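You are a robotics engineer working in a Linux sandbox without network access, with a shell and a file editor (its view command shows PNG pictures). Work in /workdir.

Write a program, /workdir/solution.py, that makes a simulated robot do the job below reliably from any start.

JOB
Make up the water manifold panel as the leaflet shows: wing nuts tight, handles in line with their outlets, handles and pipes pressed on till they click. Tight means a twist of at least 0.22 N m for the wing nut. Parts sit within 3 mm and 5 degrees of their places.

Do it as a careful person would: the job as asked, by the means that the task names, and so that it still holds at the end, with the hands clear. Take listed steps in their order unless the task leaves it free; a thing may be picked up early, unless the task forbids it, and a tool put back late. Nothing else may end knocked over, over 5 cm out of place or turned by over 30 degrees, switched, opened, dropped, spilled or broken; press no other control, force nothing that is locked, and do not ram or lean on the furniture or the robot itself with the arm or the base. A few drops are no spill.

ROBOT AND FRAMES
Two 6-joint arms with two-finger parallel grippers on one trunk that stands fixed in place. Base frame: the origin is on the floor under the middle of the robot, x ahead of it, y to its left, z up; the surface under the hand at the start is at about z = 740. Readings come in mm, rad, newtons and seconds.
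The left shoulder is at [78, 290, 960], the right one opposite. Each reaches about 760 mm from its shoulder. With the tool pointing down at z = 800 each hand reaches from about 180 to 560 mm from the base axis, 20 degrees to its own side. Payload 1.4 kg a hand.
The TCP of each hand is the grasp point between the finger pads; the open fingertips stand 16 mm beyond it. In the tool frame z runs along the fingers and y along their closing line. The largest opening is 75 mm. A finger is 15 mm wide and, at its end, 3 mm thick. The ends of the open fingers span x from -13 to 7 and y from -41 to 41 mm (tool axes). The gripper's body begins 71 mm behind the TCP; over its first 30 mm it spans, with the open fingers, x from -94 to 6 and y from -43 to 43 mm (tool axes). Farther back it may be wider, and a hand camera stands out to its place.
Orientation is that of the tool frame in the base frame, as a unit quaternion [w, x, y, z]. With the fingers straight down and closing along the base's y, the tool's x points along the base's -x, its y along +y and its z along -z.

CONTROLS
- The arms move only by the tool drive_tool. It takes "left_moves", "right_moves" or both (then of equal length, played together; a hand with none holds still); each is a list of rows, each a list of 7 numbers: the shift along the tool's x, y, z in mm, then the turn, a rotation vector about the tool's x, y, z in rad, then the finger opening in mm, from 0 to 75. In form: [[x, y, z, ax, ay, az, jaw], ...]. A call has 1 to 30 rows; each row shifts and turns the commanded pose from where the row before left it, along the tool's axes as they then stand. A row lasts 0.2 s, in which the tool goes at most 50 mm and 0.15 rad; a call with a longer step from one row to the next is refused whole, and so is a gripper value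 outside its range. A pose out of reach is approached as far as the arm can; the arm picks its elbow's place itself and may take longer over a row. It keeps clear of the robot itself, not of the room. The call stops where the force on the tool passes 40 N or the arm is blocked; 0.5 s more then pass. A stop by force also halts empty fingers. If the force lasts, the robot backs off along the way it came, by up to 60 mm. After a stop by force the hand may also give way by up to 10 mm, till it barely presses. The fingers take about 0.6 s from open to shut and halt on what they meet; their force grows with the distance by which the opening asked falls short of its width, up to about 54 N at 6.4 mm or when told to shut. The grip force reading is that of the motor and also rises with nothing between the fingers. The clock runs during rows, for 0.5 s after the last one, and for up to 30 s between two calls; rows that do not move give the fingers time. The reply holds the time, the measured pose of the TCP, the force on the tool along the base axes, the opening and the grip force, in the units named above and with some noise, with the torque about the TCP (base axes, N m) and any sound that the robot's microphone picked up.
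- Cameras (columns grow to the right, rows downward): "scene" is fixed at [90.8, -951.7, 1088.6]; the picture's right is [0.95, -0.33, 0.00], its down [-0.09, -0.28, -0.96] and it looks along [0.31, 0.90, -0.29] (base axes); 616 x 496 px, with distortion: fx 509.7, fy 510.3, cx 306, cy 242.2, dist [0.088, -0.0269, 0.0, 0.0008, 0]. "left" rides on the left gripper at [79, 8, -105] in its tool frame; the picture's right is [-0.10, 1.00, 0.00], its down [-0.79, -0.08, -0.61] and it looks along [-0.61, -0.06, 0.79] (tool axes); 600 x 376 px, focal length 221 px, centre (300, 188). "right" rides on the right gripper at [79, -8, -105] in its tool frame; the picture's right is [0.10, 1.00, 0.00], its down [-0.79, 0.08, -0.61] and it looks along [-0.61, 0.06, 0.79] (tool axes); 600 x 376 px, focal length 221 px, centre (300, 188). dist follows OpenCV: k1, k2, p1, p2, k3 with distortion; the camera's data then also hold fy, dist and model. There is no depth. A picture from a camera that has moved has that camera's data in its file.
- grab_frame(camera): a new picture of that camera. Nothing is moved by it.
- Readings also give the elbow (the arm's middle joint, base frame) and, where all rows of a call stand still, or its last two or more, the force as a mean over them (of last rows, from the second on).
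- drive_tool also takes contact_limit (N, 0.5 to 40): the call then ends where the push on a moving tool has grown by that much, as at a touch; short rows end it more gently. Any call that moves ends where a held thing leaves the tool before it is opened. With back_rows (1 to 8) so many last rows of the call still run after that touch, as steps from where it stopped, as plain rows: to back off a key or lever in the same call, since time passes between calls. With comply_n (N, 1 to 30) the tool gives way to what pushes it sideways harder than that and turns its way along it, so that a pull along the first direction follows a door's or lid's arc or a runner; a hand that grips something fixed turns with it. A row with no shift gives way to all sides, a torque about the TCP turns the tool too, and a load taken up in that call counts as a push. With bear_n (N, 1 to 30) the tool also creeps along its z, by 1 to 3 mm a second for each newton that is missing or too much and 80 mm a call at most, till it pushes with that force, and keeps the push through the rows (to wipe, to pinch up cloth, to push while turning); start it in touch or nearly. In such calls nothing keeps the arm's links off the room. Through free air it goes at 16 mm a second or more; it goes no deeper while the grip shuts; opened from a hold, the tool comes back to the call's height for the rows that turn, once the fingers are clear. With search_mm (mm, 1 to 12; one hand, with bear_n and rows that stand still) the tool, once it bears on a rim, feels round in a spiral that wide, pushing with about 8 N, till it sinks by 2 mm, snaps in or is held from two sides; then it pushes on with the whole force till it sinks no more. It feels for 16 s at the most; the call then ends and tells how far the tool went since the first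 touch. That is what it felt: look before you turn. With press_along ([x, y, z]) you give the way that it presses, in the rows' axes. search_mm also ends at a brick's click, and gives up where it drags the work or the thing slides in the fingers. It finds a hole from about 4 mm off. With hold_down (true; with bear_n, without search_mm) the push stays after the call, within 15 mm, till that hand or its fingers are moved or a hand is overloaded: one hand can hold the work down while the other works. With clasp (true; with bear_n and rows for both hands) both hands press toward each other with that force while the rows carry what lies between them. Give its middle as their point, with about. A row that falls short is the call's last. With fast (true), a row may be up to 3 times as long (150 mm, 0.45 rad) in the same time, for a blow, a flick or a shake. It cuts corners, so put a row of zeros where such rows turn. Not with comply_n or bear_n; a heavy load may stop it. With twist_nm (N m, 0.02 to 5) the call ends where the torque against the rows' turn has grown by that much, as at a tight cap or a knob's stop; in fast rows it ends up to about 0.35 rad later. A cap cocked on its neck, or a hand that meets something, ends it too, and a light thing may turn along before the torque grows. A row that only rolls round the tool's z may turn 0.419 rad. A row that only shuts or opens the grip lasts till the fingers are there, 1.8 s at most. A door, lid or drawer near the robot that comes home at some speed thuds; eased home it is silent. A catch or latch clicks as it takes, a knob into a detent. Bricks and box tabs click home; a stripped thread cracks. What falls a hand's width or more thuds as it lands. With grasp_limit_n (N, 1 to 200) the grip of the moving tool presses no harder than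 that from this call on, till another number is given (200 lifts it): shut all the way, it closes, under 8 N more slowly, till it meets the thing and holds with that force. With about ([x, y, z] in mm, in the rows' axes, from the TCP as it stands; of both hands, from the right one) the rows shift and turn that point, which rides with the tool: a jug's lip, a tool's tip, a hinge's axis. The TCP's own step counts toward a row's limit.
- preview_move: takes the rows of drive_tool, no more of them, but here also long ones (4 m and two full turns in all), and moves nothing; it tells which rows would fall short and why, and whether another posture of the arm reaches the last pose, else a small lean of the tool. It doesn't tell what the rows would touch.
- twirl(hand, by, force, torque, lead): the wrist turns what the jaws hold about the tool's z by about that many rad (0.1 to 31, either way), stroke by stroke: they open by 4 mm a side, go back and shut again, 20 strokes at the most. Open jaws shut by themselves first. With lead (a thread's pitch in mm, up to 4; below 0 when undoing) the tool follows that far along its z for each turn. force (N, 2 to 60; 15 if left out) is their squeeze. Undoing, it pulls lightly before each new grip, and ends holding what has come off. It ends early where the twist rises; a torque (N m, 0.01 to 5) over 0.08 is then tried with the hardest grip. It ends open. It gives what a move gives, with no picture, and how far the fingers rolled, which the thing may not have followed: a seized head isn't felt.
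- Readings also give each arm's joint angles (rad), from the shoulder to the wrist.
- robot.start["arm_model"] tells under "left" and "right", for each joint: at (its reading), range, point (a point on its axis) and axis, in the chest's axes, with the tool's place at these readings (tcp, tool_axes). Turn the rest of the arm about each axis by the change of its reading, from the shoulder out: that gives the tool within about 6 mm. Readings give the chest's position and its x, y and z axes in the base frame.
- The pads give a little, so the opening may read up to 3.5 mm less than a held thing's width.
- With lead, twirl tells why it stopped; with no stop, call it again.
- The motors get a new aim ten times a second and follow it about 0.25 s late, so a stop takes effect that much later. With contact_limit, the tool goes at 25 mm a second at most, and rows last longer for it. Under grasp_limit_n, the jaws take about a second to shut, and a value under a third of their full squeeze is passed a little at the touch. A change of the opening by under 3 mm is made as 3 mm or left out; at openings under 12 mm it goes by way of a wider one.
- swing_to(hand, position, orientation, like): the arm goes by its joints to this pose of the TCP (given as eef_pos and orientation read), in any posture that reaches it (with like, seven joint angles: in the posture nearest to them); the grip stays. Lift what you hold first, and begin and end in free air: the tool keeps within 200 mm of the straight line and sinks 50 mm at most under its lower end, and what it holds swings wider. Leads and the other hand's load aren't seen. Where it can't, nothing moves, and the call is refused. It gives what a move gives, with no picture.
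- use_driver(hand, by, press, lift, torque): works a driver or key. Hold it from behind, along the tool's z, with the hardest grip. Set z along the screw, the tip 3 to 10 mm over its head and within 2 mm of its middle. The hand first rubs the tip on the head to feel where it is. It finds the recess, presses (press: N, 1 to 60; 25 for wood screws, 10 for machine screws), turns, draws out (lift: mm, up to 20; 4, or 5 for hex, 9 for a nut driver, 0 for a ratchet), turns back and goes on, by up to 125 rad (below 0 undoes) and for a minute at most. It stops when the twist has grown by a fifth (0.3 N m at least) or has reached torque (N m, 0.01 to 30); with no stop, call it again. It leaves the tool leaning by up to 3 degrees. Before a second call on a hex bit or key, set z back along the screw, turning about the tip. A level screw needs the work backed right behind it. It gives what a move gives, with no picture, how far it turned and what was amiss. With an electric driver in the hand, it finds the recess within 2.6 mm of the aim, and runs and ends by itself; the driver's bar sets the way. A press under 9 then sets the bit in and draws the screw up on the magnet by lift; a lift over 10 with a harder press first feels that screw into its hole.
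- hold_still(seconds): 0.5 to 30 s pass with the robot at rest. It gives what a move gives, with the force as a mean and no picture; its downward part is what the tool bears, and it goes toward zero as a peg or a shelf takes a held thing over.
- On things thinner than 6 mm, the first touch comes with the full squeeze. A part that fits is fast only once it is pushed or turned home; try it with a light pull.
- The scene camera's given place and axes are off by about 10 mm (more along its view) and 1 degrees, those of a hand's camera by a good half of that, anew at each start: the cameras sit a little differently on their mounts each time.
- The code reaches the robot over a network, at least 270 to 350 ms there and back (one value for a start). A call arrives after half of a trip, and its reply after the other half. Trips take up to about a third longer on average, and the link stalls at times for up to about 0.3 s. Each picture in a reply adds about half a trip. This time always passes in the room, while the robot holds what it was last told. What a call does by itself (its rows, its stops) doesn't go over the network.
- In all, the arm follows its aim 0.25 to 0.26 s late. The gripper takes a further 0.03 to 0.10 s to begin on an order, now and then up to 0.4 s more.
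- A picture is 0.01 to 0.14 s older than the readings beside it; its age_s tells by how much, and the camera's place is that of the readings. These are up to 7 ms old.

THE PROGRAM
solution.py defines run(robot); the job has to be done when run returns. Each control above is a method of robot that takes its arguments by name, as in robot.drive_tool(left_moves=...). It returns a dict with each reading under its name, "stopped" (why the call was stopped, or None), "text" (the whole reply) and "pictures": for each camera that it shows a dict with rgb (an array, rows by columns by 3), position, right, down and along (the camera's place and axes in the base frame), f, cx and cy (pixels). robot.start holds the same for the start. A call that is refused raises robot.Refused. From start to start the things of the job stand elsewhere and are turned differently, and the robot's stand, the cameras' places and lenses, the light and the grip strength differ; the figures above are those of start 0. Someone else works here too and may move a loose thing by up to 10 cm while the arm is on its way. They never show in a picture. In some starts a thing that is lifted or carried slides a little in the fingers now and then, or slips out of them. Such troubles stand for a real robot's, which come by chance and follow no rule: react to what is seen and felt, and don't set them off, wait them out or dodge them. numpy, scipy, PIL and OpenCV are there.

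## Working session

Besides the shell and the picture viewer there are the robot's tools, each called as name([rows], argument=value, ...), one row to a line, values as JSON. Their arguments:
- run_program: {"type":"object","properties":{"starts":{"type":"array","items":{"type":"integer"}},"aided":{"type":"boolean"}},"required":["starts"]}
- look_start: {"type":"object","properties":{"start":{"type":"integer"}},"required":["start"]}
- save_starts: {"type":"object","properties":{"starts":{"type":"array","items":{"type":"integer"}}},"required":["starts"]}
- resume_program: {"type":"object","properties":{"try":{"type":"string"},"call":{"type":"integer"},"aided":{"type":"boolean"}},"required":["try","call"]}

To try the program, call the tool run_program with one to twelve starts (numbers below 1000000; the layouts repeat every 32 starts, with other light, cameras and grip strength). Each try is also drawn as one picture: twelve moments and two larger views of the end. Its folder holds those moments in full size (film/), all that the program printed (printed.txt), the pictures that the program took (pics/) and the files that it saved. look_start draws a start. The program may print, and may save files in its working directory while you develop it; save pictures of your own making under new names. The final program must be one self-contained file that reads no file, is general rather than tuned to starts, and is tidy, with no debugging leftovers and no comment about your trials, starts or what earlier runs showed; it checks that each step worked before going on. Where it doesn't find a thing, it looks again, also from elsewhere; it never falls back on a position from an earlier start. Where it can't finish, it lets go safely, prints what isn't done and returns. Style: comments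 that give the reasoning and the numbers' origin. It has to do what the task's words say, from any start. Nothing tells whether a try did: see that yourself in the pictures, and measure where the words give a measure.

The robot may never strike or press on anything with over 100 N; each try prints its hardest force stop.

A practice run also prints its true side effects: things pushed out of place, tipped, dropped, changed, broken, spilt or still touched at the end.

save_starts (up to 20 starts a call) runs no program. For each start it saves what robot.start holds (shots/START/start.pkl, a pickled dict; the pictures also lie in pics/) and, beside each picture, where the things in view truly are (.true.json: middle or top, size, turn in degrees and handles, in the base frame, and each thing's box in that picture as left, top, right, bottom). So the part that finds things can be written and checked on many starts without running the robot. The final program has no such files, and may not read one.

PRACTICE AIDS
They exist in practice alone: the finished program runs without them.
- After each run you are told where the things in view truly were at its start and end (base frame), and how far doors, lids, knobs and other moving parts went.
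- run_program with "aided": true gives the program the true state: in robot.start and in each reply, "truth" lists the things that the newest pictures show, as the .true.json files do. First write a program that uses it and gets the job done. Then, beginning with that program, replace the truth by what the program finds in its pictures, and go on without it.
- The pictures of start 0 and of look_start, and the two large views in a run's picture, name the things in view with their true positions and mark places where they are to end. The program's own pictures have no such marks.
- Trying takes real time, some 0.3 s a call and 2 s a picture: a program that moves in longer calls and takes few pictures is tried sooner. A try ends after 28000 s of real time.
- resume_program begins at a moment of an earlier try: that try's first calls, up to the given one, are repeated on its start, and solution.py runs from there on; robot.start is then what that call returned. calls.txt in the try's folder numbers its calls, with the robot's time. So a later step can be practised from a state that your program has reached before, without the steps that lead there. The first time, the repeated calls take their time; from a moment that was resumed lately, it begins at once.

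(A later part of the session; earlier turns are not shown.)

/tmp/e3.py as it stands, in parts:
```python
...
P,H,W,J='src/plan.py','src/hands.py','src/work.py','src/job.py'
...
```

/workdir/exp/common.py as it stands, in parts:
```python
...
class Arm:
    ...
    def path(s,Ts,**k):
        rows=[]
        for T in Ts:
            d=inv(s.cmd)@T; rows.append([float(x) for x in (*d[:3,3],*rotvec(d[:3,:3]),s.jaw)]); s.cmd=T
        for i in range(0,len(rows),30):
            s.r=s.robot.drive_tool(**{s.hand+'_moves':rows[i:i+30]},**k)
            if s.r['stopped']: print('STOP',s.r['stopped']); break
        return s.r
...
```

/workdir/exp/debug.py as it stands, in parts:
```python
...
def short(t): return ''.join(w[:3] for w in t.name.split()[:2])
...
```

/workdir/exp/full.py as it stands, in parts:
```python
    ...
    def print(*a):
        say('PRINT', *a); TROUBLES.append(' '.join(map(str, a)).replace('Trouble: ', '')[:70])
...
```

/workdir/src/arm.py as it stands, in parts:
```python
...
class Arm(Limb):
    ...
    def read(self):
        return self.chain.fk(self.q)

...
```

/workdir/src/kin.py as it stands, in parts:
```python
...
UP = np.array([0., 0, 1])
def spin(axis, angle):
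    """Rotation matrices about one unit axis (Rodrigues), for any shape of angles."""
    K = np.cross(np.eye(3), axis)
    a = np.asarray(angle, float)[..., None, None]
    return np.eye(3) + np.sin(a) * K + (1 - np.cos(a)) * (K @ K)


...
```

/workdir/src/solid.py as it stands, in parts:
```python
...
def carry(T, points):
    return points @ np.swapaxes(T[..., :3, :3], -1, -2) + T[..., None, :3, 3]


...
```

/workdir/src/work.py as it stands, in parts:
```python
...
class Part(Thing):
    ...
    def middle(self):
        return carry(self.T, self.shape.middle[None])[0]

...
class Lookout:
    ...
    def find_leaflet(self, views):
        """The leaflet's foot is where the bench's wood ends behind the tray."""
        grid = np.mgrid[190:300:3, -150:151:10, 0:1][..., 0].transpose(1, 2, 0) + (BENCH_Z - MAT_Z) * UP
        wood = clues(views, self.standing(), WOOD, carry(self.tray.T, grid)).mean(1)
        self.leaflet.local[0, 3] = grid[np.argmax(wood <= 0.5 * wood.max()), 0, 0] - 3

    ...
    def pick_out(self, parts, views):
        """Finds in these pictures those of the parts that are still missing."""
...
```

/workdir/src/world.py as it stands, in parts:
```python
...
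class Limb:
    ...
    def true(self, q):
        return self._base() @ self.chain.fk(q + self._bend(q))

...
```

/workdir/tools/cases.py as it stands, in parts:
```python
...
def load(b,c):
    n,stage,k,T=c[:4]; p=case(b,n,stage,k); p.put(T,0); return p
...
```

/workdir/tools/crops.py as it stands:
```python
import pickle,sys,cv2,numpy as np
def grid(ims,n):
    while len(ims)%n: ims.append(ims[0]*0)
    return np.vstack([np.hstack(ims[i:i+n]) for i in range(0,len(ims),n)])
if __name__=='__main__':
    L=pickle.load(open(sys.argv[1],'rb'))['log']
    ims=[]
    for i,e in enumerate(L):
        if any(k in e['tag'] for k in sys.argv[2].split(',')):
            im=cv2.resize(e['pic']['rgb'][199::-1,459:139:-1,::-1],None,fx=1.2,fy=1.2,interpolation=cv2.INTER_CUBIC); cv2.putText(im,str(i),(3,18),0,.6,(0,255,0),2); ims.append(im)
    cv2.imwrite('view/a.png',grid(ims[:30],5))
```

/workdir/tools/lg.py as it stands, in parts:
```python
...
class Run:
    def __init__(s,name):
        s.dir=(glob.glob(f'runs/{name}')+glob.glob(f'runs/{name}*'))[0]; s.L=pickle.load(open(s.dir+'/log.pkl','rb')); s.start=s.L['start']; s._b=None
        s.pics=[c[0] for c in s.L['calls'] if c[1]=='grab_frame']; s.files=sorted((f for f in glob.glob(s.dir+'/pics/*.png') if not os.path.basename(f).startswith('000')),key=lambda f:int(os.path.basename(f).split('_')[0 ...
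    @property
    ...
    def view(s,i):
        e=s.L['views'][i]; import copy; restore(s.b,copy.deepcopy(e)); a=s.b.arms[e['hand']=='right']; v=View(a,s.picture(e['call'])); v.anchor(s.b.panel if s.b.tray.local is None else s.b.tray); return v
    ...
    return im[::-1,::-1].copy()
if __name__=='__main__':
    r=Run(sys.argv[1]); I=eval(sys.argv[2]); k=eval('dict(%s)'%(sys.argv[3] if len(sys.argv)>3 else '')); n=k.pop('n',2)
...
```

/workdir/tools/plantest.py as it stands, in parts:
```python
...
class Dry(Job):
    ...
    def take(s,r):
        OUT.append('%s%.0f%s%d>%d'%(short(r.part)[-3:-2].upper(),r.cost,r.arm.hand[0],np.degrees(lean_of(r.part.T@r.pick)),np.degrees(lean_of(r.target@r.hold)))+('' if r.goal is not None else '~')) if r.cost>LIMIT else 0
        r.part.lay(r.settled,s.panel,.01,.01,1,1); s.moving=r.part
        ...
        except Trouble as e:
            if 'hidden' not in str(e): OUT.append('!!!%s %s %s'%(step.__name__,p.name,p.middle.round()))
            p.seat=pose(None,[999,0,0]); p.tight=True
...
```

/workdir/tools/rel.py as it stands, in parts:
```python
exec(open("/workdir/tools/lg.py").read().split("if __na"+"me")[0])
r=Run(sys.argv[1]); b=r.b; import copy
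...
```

run_program(starts=[19,29,8,6], aided=true)

```text
start 19: the program ran to its end; ended at 3142 s after 1267 calls; force stops 0; side effects: none; picture: runs/029_start19/film.png
truly, at the start (base frame, mm): manifold panel middle [443.0, -30.0, 796.0], turned -93.0 degrees; hot manifold middle [531.0, -263.0, 779.0], turned 180.0 degrees; clamp bar middle [428.0, -370.0, 760.0], turned 0.0 degrees; cold manifold middle [531.0, 183.0, 779.0], turned 0.0 degrees; clamp bar middle [428.0, 290.0, 760.0], turned 0.0 degrees; wing nut middle [329.0, -422.0, 761.0], turned 10.0 degrees; red valve handle middle [328.0, -319.0, 763.0], turned -111.0 degrees; red pipe stub middle [615.0, -385.0, 799.0], turned -90.0 degrees; red valve handle middle [315.0, -263.0, 748.0], turned 102.0 degrees; red pipe stub middle [555.0, -385.0, 799.0], turned -90.0 degrees; red valve handle middle [529.0, -342.0, 763.0], turned -96.0 degrees; red pipe stub middle [495.0, -385.0, 799.0], turned -90.0 degrees; wing nut middle [365.0, 315.0, 764.0], turned -90.0 degrees; blue valve handle middle [345.0, 192.0, 763.0], turned -178.0 degrees; blue pipe stub middle [615.0, 305.0, 799.0], turned -90.0 degrees; blue valve handle middle [337.0, 259.0, 763.0], turned -160.0 degrees
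truly, at the end (base frame, mm): manifold panel middle [443.0, -29.0, 796.0], turned -93.0 degrees; hot manifold middle [509.0, -26.0, 803.0], turned -93.0 degrees; clamp bar middle [438.0, -121.0, 818.0], turned 88.0 degrees; cold manifold middle [379.0, -20.0, 803.0], turned 87.0 degrees; clamp bar middle [448.0, 64.0, 818.0], turned 87.0 degrees; wing nut middle [439.0, -121.0, 834.0], turned -92.0 degrees; red valve handle middle [510.0, -32.0, 820.0], turned -92.0 degrees; red pipe stub middle [553.0, 16.0, 854.0], turned -54.0 degrees; red valve handle middle [507.0, -82.0, 820.0], turned 87.0 degrees; red pipe stub middle [551.0, -34.0, 854.0], turned -80.0 degrees; red valve handle middle [513.0, 18.0, 820.0], turned 87.0 degrees; red pipe stub middle [548.0, -84.0, 854.0], turned -49.0 degrees; wing nut middle [448.0, 63.0, 834.0], turned 171.0 degrees; blue valve handle middle [380.0, 24.0, 820.0], turned -92.0 degrees; blue pipe stub middle [334.0, -74.0, 854.0], turned -14.0 degrees; blue valve handle middle [377.0, -26.0, 820.0], turned -93.0 degrees
4 troubles: the wing nut slipped out of the fingers; the wing nut is not where I thought; the wing nut is not right on its seat; the red pipe lies otherwise than I planned for; The panel is made up.

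start 29: the program ran to its end; ended at 3284 s after 1445 calls; force stops 0; side effects: none; picture: runs/029_start29/film.png
truly, at the start (base frame, mm): manifold panel middle [484.0, -45.0, 796.0], turned -89.0 degrees; hot manifold middle [528.0, -267.0, 779.0], turned -179.0 degrees; clamp bar middle [426.0, -376.0, 760.0], turned 1.0 degrees; cold manifold middle [523.0, 178.0, 779.0], turned 1.0 degrees; clamp bar middle [419.0, 284.0, 760.0], turned 1.0 degrees; wing nut middle [331.0, -426.0, 761.0], turned 22.0 degrees; red valve handle middle [326.0, -235.0, 763.0], turned 89.0 degrees; red pipe stub middle [613.0, -389.0, 799.0], turned -89.0 degrees; red valve handle middle [336.0, -295.0, 763.0], turned 26.0 degrees; red pipe stub middle [553.0, -389.0, 799.0], turned -89.0 degrees; red valve handle middle [360.0, -336.0, 763.0], turned -89.0 degrees; red pipe stub middle [493.0, -390.0, 799.0], turned -89.0 degrees; wing nut middle [356.0, 309.0, 764.0], turned -89.0 degrees; blue valve handle middle [289.0, 5.0, 749.0], turned -139.0 degrees; blue pipe stub middle [606.0, 301.0, 799.0], turned -89.0 degrees; blue valve handle middle [684.0, 319.0, 748.0], turned 44.0 degrees
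truly, at the end (base frame, mm): manifold panel middle [487.0, -44.0, 796.0], turned -89.0 degrees; hot manifold middle [552.0, -38.0, 803.0], turned -89.0 degrees; clamp bar middle [488.0, -136.0, 818.0], turned -90.0 degrees; cold manifold middle [422.0, -38.0, 803.0], turned 91.0 degrees; clamp bar middle [486.0, 48.0, 818.0], turned 91.0 degrees; wing nut middle [488.0, -136.0, 834.0], turned 90.0 degrees; red valve handle middle [553.0, 6.0, 820.0], turned 90.0 degrees; red pipe stub middle [594.0, 6.0, 854.0], turned -48.0 degrees; red valve handle middle [554.0, -44.0, 820.0], turned 90.0 degrees; red pipe stub middle [595.0, -44.0, 854.0], turned -15.0 degrees; red valve handle middle [554.0, -94.0, 820.0], turned -89.0 degrees; red pipe stub middle [595.0, -94.0, 854.0], turned -25.0 degrees; wing nut middle [486.0, 48.0, 834.0], turned -163.0 degrees; blue valve handle middle [421.0, -94.0, 820.0], turned -90.0 degrees; blue pipe stub middle [380.0, -44.0, 854.0], turned 0.0 degrees; blue valve handle middle [421.0, -44.0, 820.0], turned -89.0 degrees
3 troubles: the hot manifold slipped out of the fingers; the blue handle is not where I thought; the blue pipe does not go onto its seat; The panel is made up.

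start 8: the program ran to its end; ended at 3362 s after 1408 calls; force stops 0; side effects: none; picture: runs/029_start8/film.png
truly, at the start (base frame, mm): manifold panel middle [547.0, -95.0, 796.0], turned -89.0 degrees; hot manifold middle [592.0, -317.0, 779.0], turned -179.0 degrees; clamp bar middle [491.0, -426.0, 760.0], turned 1.0 degrees; cold manifold middle [584.0, 128.0, 779.0], turned 1.0 degrees; clamp bar middle [479.0, 234.0, 760.0], turned 1.0 degrees; wing nut middle [561.0, -402.0, 761.0], turned 171.0 degrees; red valve handle middle [406.0, -319.0, 763.0], turned -78.0 degrees; red pipe stub middle [678.0, -438.0, 799.0], turned -89.0 degrees; red valve handle middle [358.0, -360.0, 748.0], turned 149.0 degrees; red pipe stub middle [618.0, -439.0, 799.0], turned -89.0 degrees; red valve handle middle [357.0, -202.0, 749.0], turned 33.0 degrees; red pipe stub middle [558.0, -440.0, 799.0], turned -89.0 degrees; wing nut middle [416.0, 257.0, 764.0], turned -89.0 degrees; blue valve handle middle [389.0, 31.0, 763.0], turned -172.0 degrees; blue pipe stub middle [666.0, 252.0, 799.0], turned -89.0 degrees; blue valve handle middle [415.0, 137.0, 763.0], turned -89.0 degrees
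truly, at the end (base frame, mm): manifold panel middle [551.0, -95.0, 796.0], turned -89.0 degrees; hot manifold middle [616.0, -86.0, 803.0], turned -89.0 degrees; clamp bar middle [554.0, -187.0, 818.0], turned 94.0 degrees; cold manifold middle [486.0, -90.0, 803.0], turned 91.0 degrees; clamp bar middle [549.0, -3.0, 818.0], turned 91.0 degrees; wing nut middle [554.0, -187.0, 834.0], turned 65.0 degrees; red valve handle middle [619.0, -142.0, 820.0], turned -89.0 degrees; red pipe stub middle [657.0, -41.0, 854.0], turned -41.0 degrees; red valve handle middle [616.0, -42.0, 821.0], turned 93.0 degrees; red pipe stub middle [659.0, -91.0, 854.0], turned -26.0 degrees; red valve handle middle [618.0, -92.0, 820.0], turned -87.0 degrees; red pipe stub middle [660.0, -141.0, 854.0], turned -27.0 degrees; wing nut middle [549.0, -3.0, 835.0], turned -177.0 degrees; blue valve handle middle [486.0, -146.0, 820.0], turned 91.0 degrees; blue pipe stub middle [445.0, -147.0, 854.0], turned -10.0 degrees; blue valve handle middle [483.0, -46.0, 820.0], turned -89.0 degrees
2 troubles: the clamp bar has turned in the fingers too far to be put in place; the blue pipe is not where I thought; The panel is made up.

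start 6: the program ran to its end; ended at 1541 s after 540 calls; force stops 0; side effects: none; picture: runs/029_start6/film.png
truly, at the start (base frame, mm): manifold panel middle [391.0, -104.0, 796.0], turned -88.0 degrees; hot manifold middle [441.0, -325.0, 779.0], turned -178.0 degrees; clamp bar middle [342.0, -436.0, 760.0], turned 2.0 degrees; cold manifold middle [424.0, 120.0, 779.0], turned 2.0 degrees; clamp bar middle [252.0, 237.0, 760.0], turned 58.0 degrees; wing nut middle [300.0, -487.0, 761.0], turned -139.0 degrees; red valve handle middle [472.0, -481.0, 763.0], turned -73.0 degrees; red pipe stub middle [530.0, -444.0, 799.0], turned -88.0 degrees; red valve handle middle [208.0, -175.0, 749.0], turned -157.0 degrees; red pipe stub middle [470.0, -447.0, 799.0], turned -88.0 degrees; red valve handle middle [222.0, -409.0, 748.0], turned -173.0 degrees; red pipe stub middle [410.0, -449.0, 799.0], turned -88.0 degrees; wing nut middle [481.0, 211.0, 761.0], turned -166.0 degrees; blue valve handle middle [201.0, -131.0, 748.0], turned -97.0 degrees; blue pipe stub middle [503.0, 245.0, 799.0], turned -88.0 degrees; blue valve handle middle [224.0, 126.0, 763.0], turned 10.0 degrees
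truly, at the end (base frame, mm): manifold panel middle [392.0, -104.0, 796.0], turned -88.0 degrees; hot manifold middle [457.0, -96.0, 803.0], turned -88.0 degrees; clamp bar middle [342.0, -436.0, 760.0], turned 2.0 degrees; cold manifold middle [326.0, -101.0, 803.0], turned 92.0 degrees; clamp bar middle [388.0, -13.0, 818.0], turned 92.0 degrees; wing nut middle [300.0, -487.0, 761.0], turned -139.0 degrees; red valve handle middle [472.0, -481.0, 763.0], turned -73.0 degrees; red pipe stub middle [530.0, -444.0, 799.0], turned -88.0 degrees; red valve handle middle [334.0, -414.0, 775.0], turned 62.0 degrees; red pipe stub middle [470.0, -447.0, 799.0], turned -88.0 degrees; red valve handle middle [222.0, -409.0, 748.0], turned -173.0 degrees; red pipe stub middle [410.0, -449.0, 799.0], turned -88.0 degrees; wing nut middle [481.0, 211.0, 761.0], turned -166.0 degrees; blue valve handle middle [263.0, 71.0, 762.0], turned -93.0 degrees; blue pipe stub middle [503.0, 245.0, 799.0], turned -88.0 degrees; blue valve handle middle [224.0, 126.0, 763.0], turned 10.0 degrees
10 troubles: I find no way to grip the clamp bar and put it in place; I find no way to grip the clamp bar and put it in place; I find no way to grip the clamp bar and put it in place; I find no way to grip the clamp bar and put it in place; I find no way to grip the clamp bar and put it in place; I find no way to grip the clamp bar and put it in place; I find no way to grip the clamp bar and put it in place; Not done: 3 x red pipe not fitted, 3 x blue pipe not fitted, 3 x red h
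```

```bash
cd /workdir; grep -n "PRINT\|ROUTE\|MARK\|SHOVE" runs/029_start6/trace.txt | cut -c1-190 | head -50
```

```text
49:[80 172s] MARK 01
85:[120 282s] ROUTE red handle [ 198. -177.  748.] tilt 0 cost 11.6 right w 40 d 10 lean [ 9. 10.] goal 41 [ 321. -419.  755.] 5s
101:[146 358s] ROUTE blue handle [ 191. -133.  748.] tilt 88 cost 7.0 right w 17 d 10 lean [10. 10.] goal 18 [256.  61. 763.] 2s
258:[319 783s] ROUTE hot manifold [ 430. -328.  780.] tilt 0 cost 1.1 right w 20.3 d 8 lean [10. 10.] goal 0 [ 412. -105.  797.] 1s
280:[347 856s] MARK 02
316:[380 956s] ROUTE cold manifold [416. 118. 780.] tilt 1 cost 1.3 left w 20.3 d 8 lean [ 9. 10.] goal 0 [ 352. -107.  797.] 1s
345:[417 1088s] MARK 03
350:[425 1103s] ROUTE clamp bar [244. 238. 760.] tilt 0 cost 3.0 left w 16 d 11.0 lean [10. 10.] goal 0 [379. -13. 812.] 2s
371:[453 1169s] MARK 04
373:[453 1179s] PRINT Trouble: I find no way to grip the clamp bar and put it in place
378:[463 1210s] SHOVE clamp bar [ 637. -271.  748.]
383:[473 1249s] SHOVED [ 624. -245.  748.]
384:[473 1249s] PRINT Trouble: I find no way to grip the clamp bar and put it in place
389:[479 1270s] SHOVE clamp bar [ 644. -270.  748.]
390:[479 1274s] SHOVED [ 644. -270.  748.]
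391:[479 1274s] PRINT Trouble: I find no way to grip the clamp bar and put it in place
396:[486 1300s] SHOVE clamp bar [ 643. -272.  747.]
397:[486 1303s] SHOVED [ 643. -272.  747.]
398:[486 1303s] PRINT Trouble: I find no way to grip the clamp bar and put it in place
403:[492 1328s] SHOVE clamp bar [ 646. -272.  745.]
404:[492 1331s] SHOVED [ 646. -272.  745.]
405:[492 1331s] PRINT Trouble: I find no way to grip the clamp bar and put it in place
410:[499 1358s] SHOVE clamp bar [ 646. -272.  747.]
411:[499 1361s] SHOVED [ 646. -272.  747.]
412:[499 1361s] PRINT Trouble: I find no way to grip the clamp bar and put it in place
432:[518 1416s] SHOVE clamp bar [ 647. -273.  747.]
433:[518 1417s] SHOVED [ 647. -273.  747.]
434:[518 1417s] PRINT Trouble: I find no way to grip the clamp bar and put it in place
439:[524 1437s] SHOVE clamp bar [ 643. -274.  750.]
440:[524 1439s] SHOVED [ 643. -274.  750.]
441:[524 1439s] PRINT Trouble: I find no way to grip the clamp bar and put it in place
446:[530 1460s] SHOVE clamp bar [ 644. -272.  749.]
447:[530 1461s] SHOVED [ 644. -272.  749.]
448:[530 1461s] PRINT Trouble: I find no way to grip the clamp bar and put it in place
453:[537 1480s] SHOVE clamp bar [ 644. -270.  750.]
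454:[537 1482s] SHOVED [ 644. -270.  750.]
455:[537 1482s] PRINT Trouble: I find no way to grip the clamp bar and put it in place
458:[540 1490s] PRINT Not done: 3 x red pipe not fitted, 3 x blue pipe not fitted, 3 x red handle not fitted, 3 x blue handle not fitted, 1 x clamp bar not fitted, 2 x wing nut not fitted, 2
459:[540 1490s] PRINT calls 540 secs 1490 cpu 495
```

View /workdir/runs/029_start6/film.png

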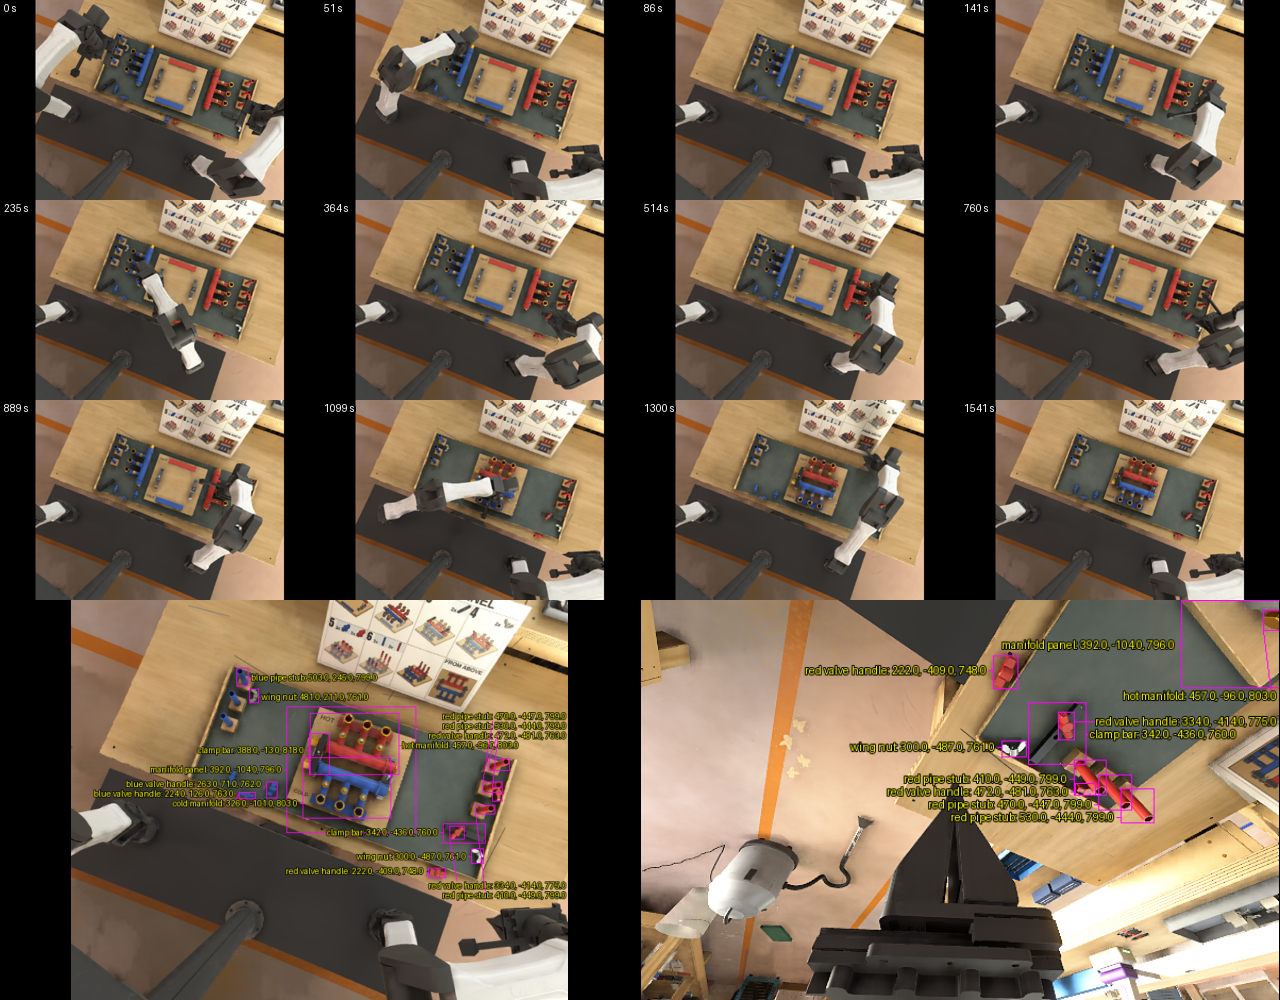

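```bash
cd /workdir; sed -n 1,125p runs/029_start6/trace.txt | grep -v settle | sed 's/  */ /g' | cut -c1-140
```

```text
[0 11s] STEP <lambda> tray
[8 21s] look 0 l pan 0.84 
[11 25s] look 1 l pan 0.94 
[14 28s] look 2 l pan 0.93 
[18 34s] look 3 l pan 0.92 
[24 42s] look 4 l 
[27 45s] look 5 l pan 0.76 
[30 49s] look 6 l pan 0.82 
[33 52s] look 7 l pan 0.78 
[36 55s] look 8 l 
[39 59s] look 9 l pan 0.71 
[44 65s] look 10 r 
[47 68s] look 11 r 
[50 72s] look 12 r 
[53 77s] look 13 r pan 0.90 
[56 82s] look 14 r pan 0.85 
[59 87s] look 15 r pan 0.95 
[62 91s] look 16 r pan 0.86 
[65 95s] look 17 r 
[68 99s] look 18 r 
[71 104s] look 19 r pan 0.88 
[74 109s] look 20 r pan 0.87 
[77 114s] look 21 r pan 0.81 
[80 117s] look 22 r pan 0.92 
[80 139s] search hot manifold [ 431. -313. 774.] -> [ 430. -329. 780.] tilt 0 0.57
[80 149s] search cold manifold [410. 94. 774.] -> [417. 118. 779.] tilt 0 0.57
[80 153s] search red handle [ 460. -488. 761.] -> [ 460. -484. 763.] tilt 0 0.47
[80 154s] search red handle [ 210. -408. 747.] -> [ 212. -410. 749.] tilt 88 0.42
[80 155s] search red handle [ 413. -374. 813.] -> [ 402. -354. 819.] tilt 27 0.29
[80 156s] search red handle [ 199. -176. 747.] -> [ 199. -176. 748.] tilt 0 0.41
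[80 157s] search red handle [ 373. -371. 813.] -> [ 362. -352. 818.] tilt 28 0.20
[80 158s] search red handle [ 473. -372. 813.] -> [ 459. -352. 795.] tilt 86 0.18
[80 158s] search red handle [ 508. -363. 761.] -> [ 479. -373. 767.] tilt 91 0.45
[80 159s] search red handle [ 395. -450. 851.] -> [ 398. -457. 859.] tilt 111 0.26
[80 159s] search red handle [409. 150. 812.] -> [413. 150. 824.] tilt 124 0.30
[80 161s] search blue handle [244. 181. 761.] -> [246. 180. 763.] tilt 0 0.57
[80 162s] search blue handle [217. 125. 761.] -> [218. 125. 763.] tilt 0 0.58
[80 162s] search blue handle [ 193. -132. 747.] -> [ 192. -132. 748.] tilt 87 0.52
[80 164s] search clamp bar [ 300. -481. 762.] -> [ 314. -446. 774.] tilt 99 0.45
[80 165s] search clamp bar [246. 230. 762.] -> [246. 236. 760.] tilt 0 0.71
[80 166s] search clamp bar [471. 212. 762.] -> [462. 234. 765.] tilt 93 0.33
[80 166s] search clamp bar [ 486. -267. 762.] -> [ 466. -270. 781.] tilt 0 0.43
[80 167s] search clamp bar [481. -3. 780.] -> [515. -20. 776.] tilt 116 0.52
[80 168s] search clamp bar [175. -57. 748.] -> [222. -57. 763.] tilt 82 0.59
[80 169s] search clamp bar [254. -18. 780.] -> [243. -35. 777.] tilt 81 0.53
[80 171s] search wing nut [471. 212. 761.] -> [475. 209. 762.] tilt 90 0.73
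[80 172s] search wing nut [481. 1. 779.] -> [485. 10. 778.] tilt 90 0.31
[80 172s] search wing nut [ 288. -482. 761.] -> [ 289. -490. 762.] tilt 90 0.74
[80 172s] MARK 01
[80 172s] STEP fit_manifold hot manifold
[83 188s] look 23 r pan 0.87 
[83 188s] search red handle [ 397. -386. 761.] -> [ 407. -369. 814.] tilt 43 0.23
[83 188s] search red handle [ 461. -380. 761.] -> [ 447. -385. 763.] tilt 180 0.15
[83 189s] search red handle [ 525. -382. 761.] -> [ 504. -379. 762.] tilt 87 0.12
[86 193s] look 24 r pan 0.97 
[86 194s] search red handle [ 397. -386. 761.] -> [ 428. -382. 817.] tilt 45 0.34
[86 194s] search red handle [ 460. -380. 761.] -> [ 474. -389. 825.] tilt 28 0.27
[86 195s] search red handle [ 524. -383. 761.] -> [ 502. -378. 763.] tilt 87 0.12
[86 195s] search red handle [ 382. -447. 781.] -> [ 392. -444. 802.] tilt 90 0.32
[86 195s] search red handle [ 462. -444. 851.] -> [ 458. -482. 782.] tilt 93 0.39
[89 199s] look 25 r pan 0.91 
[92 203s] look 26 r pan 0.86 redhan 0.32 
[92 204s] search red handle [ 458. -482. 782.] -> [ 458. -484. 775.] tilt 13 0.46
[95 209s] look 27 r pan 0.90 clabar 0.22 
[98 213s] look 28 r pan 0.92 clabar 0.40 
[98 215s] search clamp bar [221. -57. 763.] -> [243. -53. 796.] tilt 71 0.48
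[98 217s] search clamp bar [ 389. -270. 762.] -> [ 378. -266. 762.] tilt 90 0.46
[98 218s] search clamp bar [269. -14. 780.] -> [238. -32. 759.] tilt 172 0.46
[98 218s] search clamp bar [174. -49. 748.] -> [171. -61. 748.] tilt 90 0.48
[101 225s] look 29 r pan 0.81 clabar 0.27 
[104 230s] look 30 r pan 0.80 clabar 0.39 
[104 232s] search clamp bar [171. -61. 748.] -> [182. -45. 859.] tilt 29 0.42
[107 238s] look 31 r pan 0.92 
[107 242s] search clamp bar [ 389. -271. 762.] -> [ 379. -267. 761.] tilt 90 0.44
[107 242s] search clamp bar [175. -65. 748.] -> [172. -68. 746.] tilt 105 0.34
[107 243s] search clamp bar [269. -10. 780.] -> [242. -37. 779.] tilt 90 0.44
[112 254s] look 32 l pan 0.81 redhan 0.37 redhan 0.23 
[112 258s] search clamp bar [ 324. -385. 762.] -> [ 308. -393. 773.] tilt 110 0.27
[112 259s] search clamp bar [178. -69. 748.] -> [172. -66. 747.] tilt 104 0.33
[112 260s] search clamp bar [269. -10. 780.] -> [247. -42. 786.] tilt 90 0.51
[112 261s] search clamp bar [ 248. -111. 762.] -> [241. -97. 769.] tilt 69 0.50
[117 270s] look 33 r pan 0.88 clabar 0.42 
[120 273s] look 34 r pan 0.83 clabar 0.21 
[120 275s] search clamp bar [247. -42. 786.] -> [241. -33. 761.] tilt 0 0.52
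[120 282s] ROUTE red handle [ 198. -177. 748.] tilt 0 cost 11.6 right w 40 d 10 lean [ 9. 10.] goal 41 [ 321. -419. 755.] 5s
[123 289s] look 35 r pan 0.97 clabar 0.29 true-est [ 0.3 -0.5 0.5] yaw -69 tilt 0
[125 291s] look 36 r hotman 0.44 true-est [ 0.3 -0.5 0.5] yaw -69 tilt 0
[130 314s] grip [-2.1 -1.2 -0.1 -0.2 0.2 0.2] 39.4
[132 318s] look 37 r pan 0.98 true-est [ 0.4 -1. 0. ] yaw -71 tilt 1
[135 327s] look 38 r redhan 0.80 true-est [2.3 0.3 1.2] yaw -32 tilt 1
[136 333s] down [-0.2 2.2 8.8 1.6 -0.4 -0.2] push 0 F [-5.8, -4.2, 21.9] 
[140 344s] look 39 r redhan 0.31 redhan 0.63 true-est [ 2.1 4.1 11.4] yaw -30 tilt 0
[143 348s] look 40 r redhan 0.42 redhan 0.14 
[146 351s] look 41 r pan 0.76 redhan 0.27 redhan 0.10 
[146 353s] search red handle [ 458. -485. 776.] -> [ 458. -485. 771.] tilt 25 0.45
[146 358s] ROUTE blue handle [ 191. -133. 748.] tilt 88 cost 7.0 right w 17 d 10 lean [10. 10.] goal 18 [256. 61. 763.] 2s
[149 366s] look 42 r pan 0.93 redhan 0.16 clabar 0.03 true-est [ 0.3 -0.4 0.4] yaw -9 tilt 87
[151 368s] look 43 r pan 0.87 true-est [ 0.3 -0.4 0.4] yaw -9 tilt 87
[155 373s] grip [-0.5 -0.4 0.1 -0.1 -0.1 0.2] 17.4
[157 377s] look 44 r pan 0.98 redhan 0.30 true-est [ 0.3 -0.5 -0.2] yaw -7 tilt 88
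[160 384s] look 45 r pan 0.91 clabar 0.22 bluhan 0.62 true-est [-0.5 -1. 1.6] yaw -8 tilt 87
[161 388s] down [ 0.3 -0.4 -0.2 -0.1 -0.2 0.1] push 0 F [-2.8, -3.1, -0.6] 
[164 392s] look 46 r pan 0.83 bluhan 0.71 clabar 0.18 true-est [-0.4 0.1 -1.1] yaw -5 tilt 87
[167 397s] look 47 r pan 1.00 redhan 0.42 clabar 0.34 
[170 401s] look 48 r pan 0.84 redhan 0.02 
[170 403s] search red handle [ 321. -421. 763.] -> [ 324. -422. 763.] tilt 0 0.32
[170 405s] search red handle [ 321. -417. 761.] -> [ 324. -422. 763.] tilt 0 0.32
[170 405s] search red handle [ 209. -412. 747.] -> [ 210. -411. 749.] tilt 87 0.37
[170 405s] search red handle [ 447. -337. 761.] -> [ 445. -352. 759.] tilt 23 0.28
[170 405s] search red handle [ 524. -370. 761.] -> [ 497. -370. 762.] tilt 0 0.12
[170 406s] search red handle [ 460. -372. 761.] -> [ 453. -372. 824.] tilt 44 0.29
[173 411s] look 49 r 
[176 414s] look 50 r pan 0.95 
[176 415s] search red handle [ 210. -411. 749.] -> [ 206. -412. 749.] tilt 87 0.32
[179 419s] look 51 r pan 0.98 
[179 421s] search red handle [ 325. -412. 761.] -> [ 323. -414. 764.] tilt 0 0.41
```

```bash
cd /workdir; sed -n 372,390p runs/029_start6/trace.txt | sed 's/  */ /g' | cut -c1-140; python3 tools/lg.py 029_start6 "[15,16,17,18,19,20]" "z=1.1,crop=None,n=2"
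```

```text
[453 1169s] STEP fit_bar clamp bar
[453 1179s] PRINT Trouble: I find no way to grip the clamp bar and put it in place
[453 1179s] STEP fit_bar clamp bar
[459 1193s] look 134 r 
[463 1199s] look 135 r pan 0.90 
[463 1201s] search clamp bar [ 636. -266. 750.] -> [ 637. -271. 748.] tilt 90 0.68
[463 1210s] SHOVE clamp bar [ 637. -271. 748.]
[467 1240s] look 136 r pan 0.86 
[468 1242s] settle r [-2.8 0.4 -3.4 -0. 0.6 -0.1] lead [ -0. -1. -10. 1. -3. -2.]
[469 1242s] look 137 r 
[470 1244s] settle r [-1.2 0.5 0.4 0.5 0.1 0.1] lead [ 2. 2. -5. -0. 8. 1.]
[473 1249s] SHOVED [ 624. -245. 748.]
[473 1249s] PRINT Trouble: I find no way to grip the clamp bar and put it in place
[473 1249s] STEP fit_bar clamp bar
[476 1253s] look 138 r pan 0.90 redhan 0.28 clabar 0.17 
[479 1258s] look 139 r pan 0.78 clabar 0.17 
[479 1260s] search clamp bar [ 624. -245. 748.] -> [ 644. -270. 748.] tilt 90 0.67
[479 1270s] SHOVE clamp bar [ 644. -270. 748.]
[479 1274s] SHOVED [ 644. -270. 748.]
```

View /workdir/view/a.png

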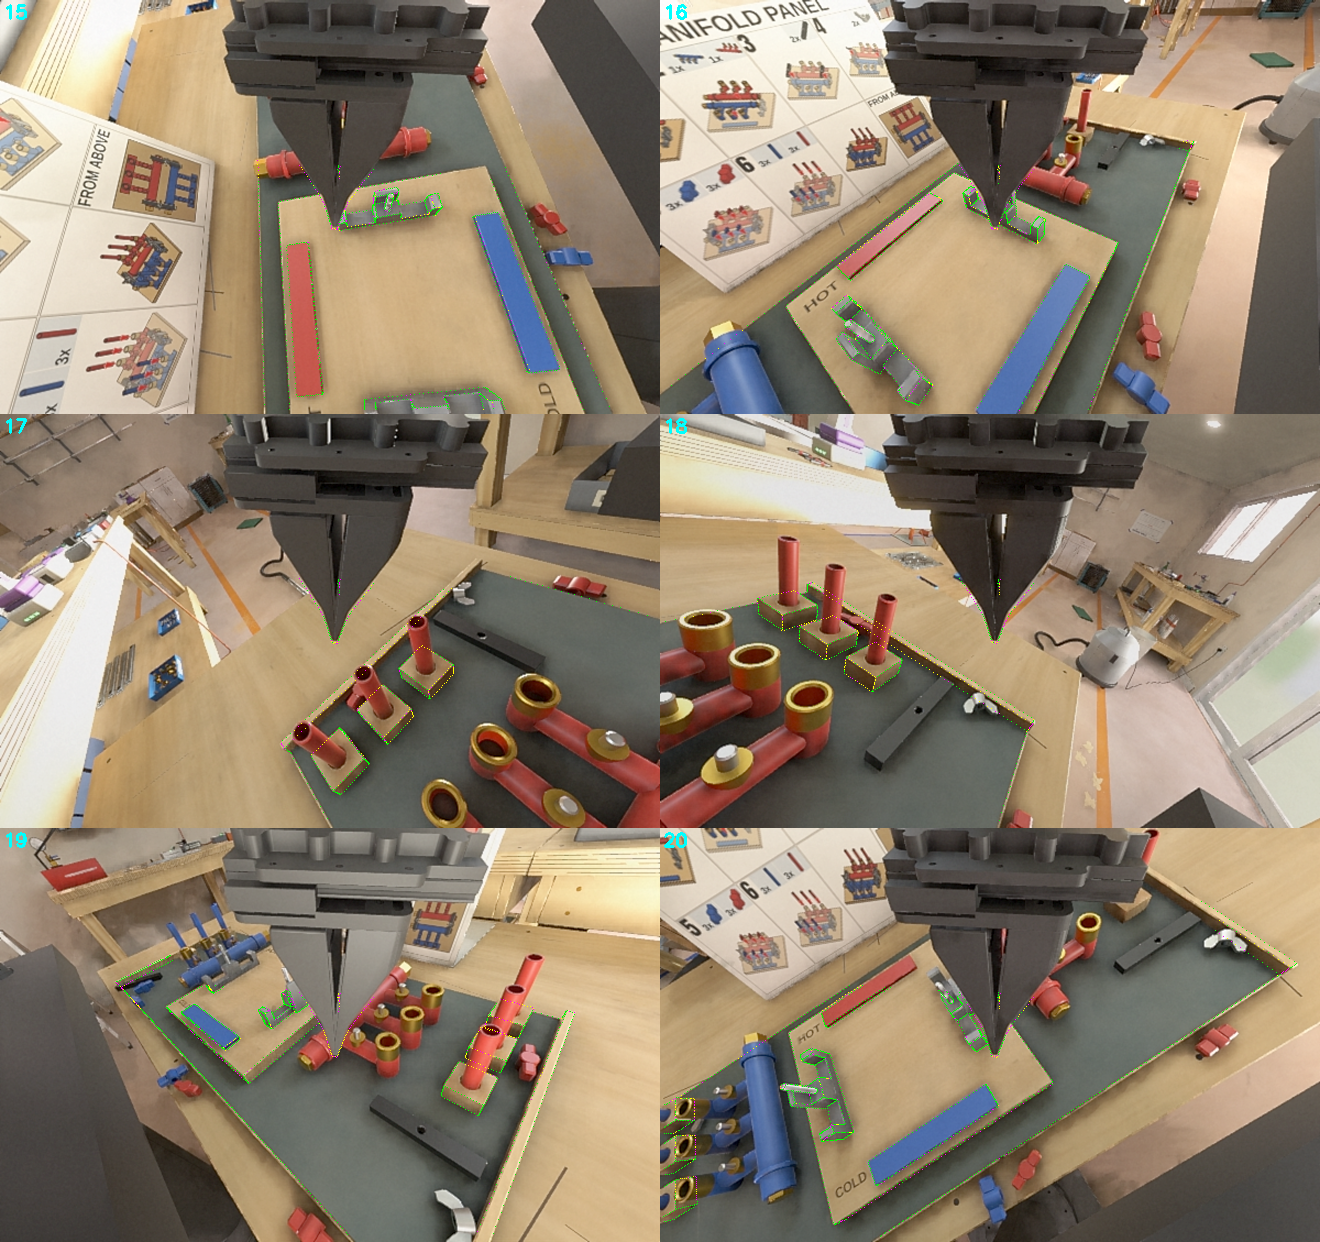

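```bash
cd /workdir; for d in runs/0[12]*; do n=$(ls $d/pics 2>/dev/null | wc -l); [ -f $d/log.pkl ] && [ $n -gt 40 ] && echo -n "$(basename $d):$n "; done; echo; cat > tools/surv.py <<'E'
exec(open("/workdir/tools/lg.py").read().split("if __na"+"me")[0])
import copy
def truth_of(n):
    out={}
    for f in sorted(glob.glob(f'shots/{n%32}/pics/*.true.json')):
        for t in json.load(open(f))['things']: out[(t['name'],tuple(t['centre']))]=t
    return list(out.values())
def survey_of(name):
    """run, views; the world is left as at the end of the survey"""
    r=Run(name); b=r.b; Vs=r.L['views']; ti=b.world.members.index(b.tray); pk=[b.world.members.index(p) for p in b.parts]
    last=max(i for i,e in enumerate(Vs) if all(all(v['m'][k].get('local') is None for k in pk) for v in Vs[:i+1]))
    first=min(i for i,e in enumerate(Vs) if e['m'][ti].get('local') is not None)
    idx=[i for i in range(first,last+1) if Vs[i]['hand']==Vs[first]['hand']][-6:]+list(range(last-5,last+1))
    V=[r.view(i) for i in idx]; b.world.P[:]=0; b.find_leaflet(V); r.idx=idx
    return r,V
def truths(r,i):
    """true things at view i in my frame"""
    b=r.b; call=r.L['views'][i]['call']; seen={}
    for c in r.L['calls']:
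        if c[0]<=call:
            for t in c[3].get('truth') or []: seen[(t['name'],tuple(np.round(np.array(t['centre'])/12)))]=t
    T=list(seen.values()); P=[t for t in T if 'panel' in t['name']][-1]
    n=int(r.dir.split('start')[1]); T+=[t for t in truth_of(n) if 'blue' in t['name'] and not any(u['name']==t['name'] and np.linalg.norm(np.subtract(u['centre'],t['centre']))<15 for u in T)]
    R=spin(UP,np.radians(P['yaw']+90))
    return [(t['name'].replace('valve ','').replace(' stub',''),carry(b.panel.T,((np.array(t['centre'])-[*P['centre'][:2],772])@R)[None])[0],t['tilt']) for t in T if t is not P and 'panel' not in t['name']]
def judge(r,T):
    out=[]
    for p in r.b.parts:
        if 'pipe' in p.name or 'manifold' in p.name:
            if p.local is None: out.append('MISS '+short(p))
            continue
        if p.local is None: out.append('MISS '+short(p)); continue
        d=min([np.linalg.norm(c-p.middle) for n,c,_ in T if n==p.name],default=99)
        if d>9 and not (p.name=='blue handle' and sum(n==p.name for n,_,_ in T)<3): out.append('%s %s %s'%('FALSE' if d>20 else 'off%.0f'%d,short(p),p.middle.round()))
    return out
RUNS=[os.path.basename(d) for d in sorted(glob.glob('runs/02[3-9]_*')+glob.glob('runs/03*_*')) if os.path.exists(d+'/log.pkl') and len(glob.glob(d+'/pics/*.png'))>20 and 'STEP <lambda>' in open(d+'/trace.txt').read(200)]
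if __name__=='__main__':
    for name in RUNS[int(sys.argv[1])::int(sys.argv[2])]:
        r,V=survey_of(name); T=truths(r,r.idx[-1]); t=time.time(); got=[]; acc=r.b.accept
        r.b.accept=lambda p,s,*a:(got.append((p,s)) if s>p.kind.least else 0,acc(p,s,*a))[1]
        r.b.pick_out(r.b.parts,V)
        print(name,'%.0fs'%(time.time()-t),' '.join('%s%.0f%s'%(p.name.split()[-1][0],s*100,'?'*(p.misses>1)) for p,s in got),'|',*judge(r,T),flush=True)
E
(OMP_NUM_THREADS=1 timeout 570 python3 tools/surv.py 1 2 > view/s1.txt 2>&1 &); OMP_NUM_THREADS=1 timeout 560 python3 tools/surv.py 0 2; sleep 10; cat view/s1.txt
```

```text
026_start0:430 026_start13:370 026_start24:266 026_start28:368 027_start15:612 027_start16:468 027_start24:890 027_start5:596 028_start24:532 028_start5:544 028_start6:708 028_start8:498 029_start19:580 029_start29:594 029_start6:326 029_start8:572 
Traceback (most recent call last):
  File "/workdir/tools/surv.py", line 42, in <module>
    print(name,'%.0fs'%(time.time()-t),' '.join('%s%.0f%s'%(p.name.split()[-1][0],s*100,'?'*(p.misses>1)) for p,s in got),'|',*judge(r,T),flush=True)
                                       ~~~~~~~~^^^^^^^^^^^^^^^^^^^^^^^^^^^^^^^^^^^^^^^^^^^^^^^^^^^^^^^^^^^^^^^^^^^^^^^^^^
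  File "/workdir/tools/surv.py", line 42, in <genexpr>
    print(name,'%.0fs'%(time.time()-t),' '.join('%s%.0f%s'%(p.name.split()[-1][0],s*100,'?'*(p.misses>1)) for p,s in got),'|',*judge(r,T),flush=True)
                                                                                        ~~~^^~~~~~~~~~~~
TypeError: can't multiply sequence by non-int of type 'numpy.bool'Traceback (most recent call last):
  File "/workdir/tools/surv.py", line 42, in <module>
    print(name,'%.0fs'%(time.time()-t),' '.join('%s%.0f%s'%(p.name.split()[-1][0],s*100,'?'*(p.misses>1)) for p,s in got),'|',*judge(r,T),flush=True)
                                       ~~~~~~~~^^^^^^^^^^^^^^^^^^^^^^^^^^^^^^^^^^^^^^^^^^^^^^^^^^^^^^^^^^^^^^^^^^^^^^^^^^
  File "/workdir/tools/surv.py", line 42, in <genexpr>
    print(name,'%.0fs'%(time.time()-t),' '.join('%s%.0f%s'%(p.name.split()[-1][0],s*100,'?'*(p.misses>1)) for p,s in got),'|',*judge(r,T),flush=True)
                                                                                        ~~~^^~~~~~~~~~~~
TypeError: can't multiply sequence by non-int of type 'numpy.bool'
```

```bash
cd /workdir; sed -i "s/'?'\*(p.misses>1)/'?'*int(p.misses>1)/" tools/surv.py; cat > tools/two.sh <<'E'
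#!/bin/sh
# two.sh script [args]: runs both halves in parallel
s=$1; shift; export OMP_NUM_THREADS=1
timeout 575 python3 $s 1 2 "$@" > /workdir/view/s1.txt 2>&1 &
timeout 575 python3 $s 0 2 "$@" > /workdir/view/s0.txt 2>&1; wait; cat /workdir/view/s0.txt /workdir/view/s1.txt
E
sh tools/two.sh tools/surv.py | sort
```

```text
026_start0 22s m59 m57 h62 h55 h53 h52 h50 h49 b75 b71 n71 n65 |
026_start13 22s m58 m59 h61 h51 h45? h57 h55 h47? b65 b61 n74 n71 |
026_start24 20s m57 m58 h39? h39? h59 h57 h55 b69 b62 n69 n68 | MISS redhan
026_start28 29s m55 m59 h59 h50 h45? h56 h54 h51 b77 b74 n60? n60? | FALSE redhan [ 635. -342.  750.]
027_start15 22s m56 m60 h62 h61 h51 h55 h55 h51 b69 b67 n70 n66 |
027_start16 22s m62 m58 h65 h63 h49 h59 h54 h53 b68 b66 n69 n65 |
027_start24 24s m55 m56 h43? h42? h39? h59 h58 h57 b79 b68 n70 n66 |
027_start5 25s m58 m59 h58 h58 h42? h57 h56 h51? b76 b71 n74 n67 | FALSE redhan [ 586. -431.  761.]
028_start24 23s m57 m56 h38? h38? h35? h60 h56 h54 b72 b69 n68 n67 |
028_start5 27s m56 m62 h60 h58 h51? h59 h56 h55 b70 b51? n69 n69 | FALSE redhan [ 618. -496.  763.] FALSE clabar [ 431. -568.  755.]
028_start6 28s m59 m58 h63 h44 h38? h63 h58 h57 b68 b64 n72 n71 | off14 redhan [ 460. -494.  775.]
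028_start8 24s m58 m62 h59 h50 h43? h59 h56 h55 b71 b62 n73 n65 |
029_start19 24s m56 m63 h53 h52 h48 h60 h58 h56 b72 b60 n66 n56? | FALSE redhan [ 590. -270.  763.]
029_start29 24s m61 m56 h61 h59 h54 h65 h61 h61 b71 b68 n67 n63 |
029_start6 29s m57 m57 h47 h41? h41? h58 h57 h52 b71 b54? n74 n73 | FALSE clabar [222. -70. 763.]
029_start8 22s m60 m62 h58 h52 h44 h56 h53 h49 b65 b64 n75 n68 |
```

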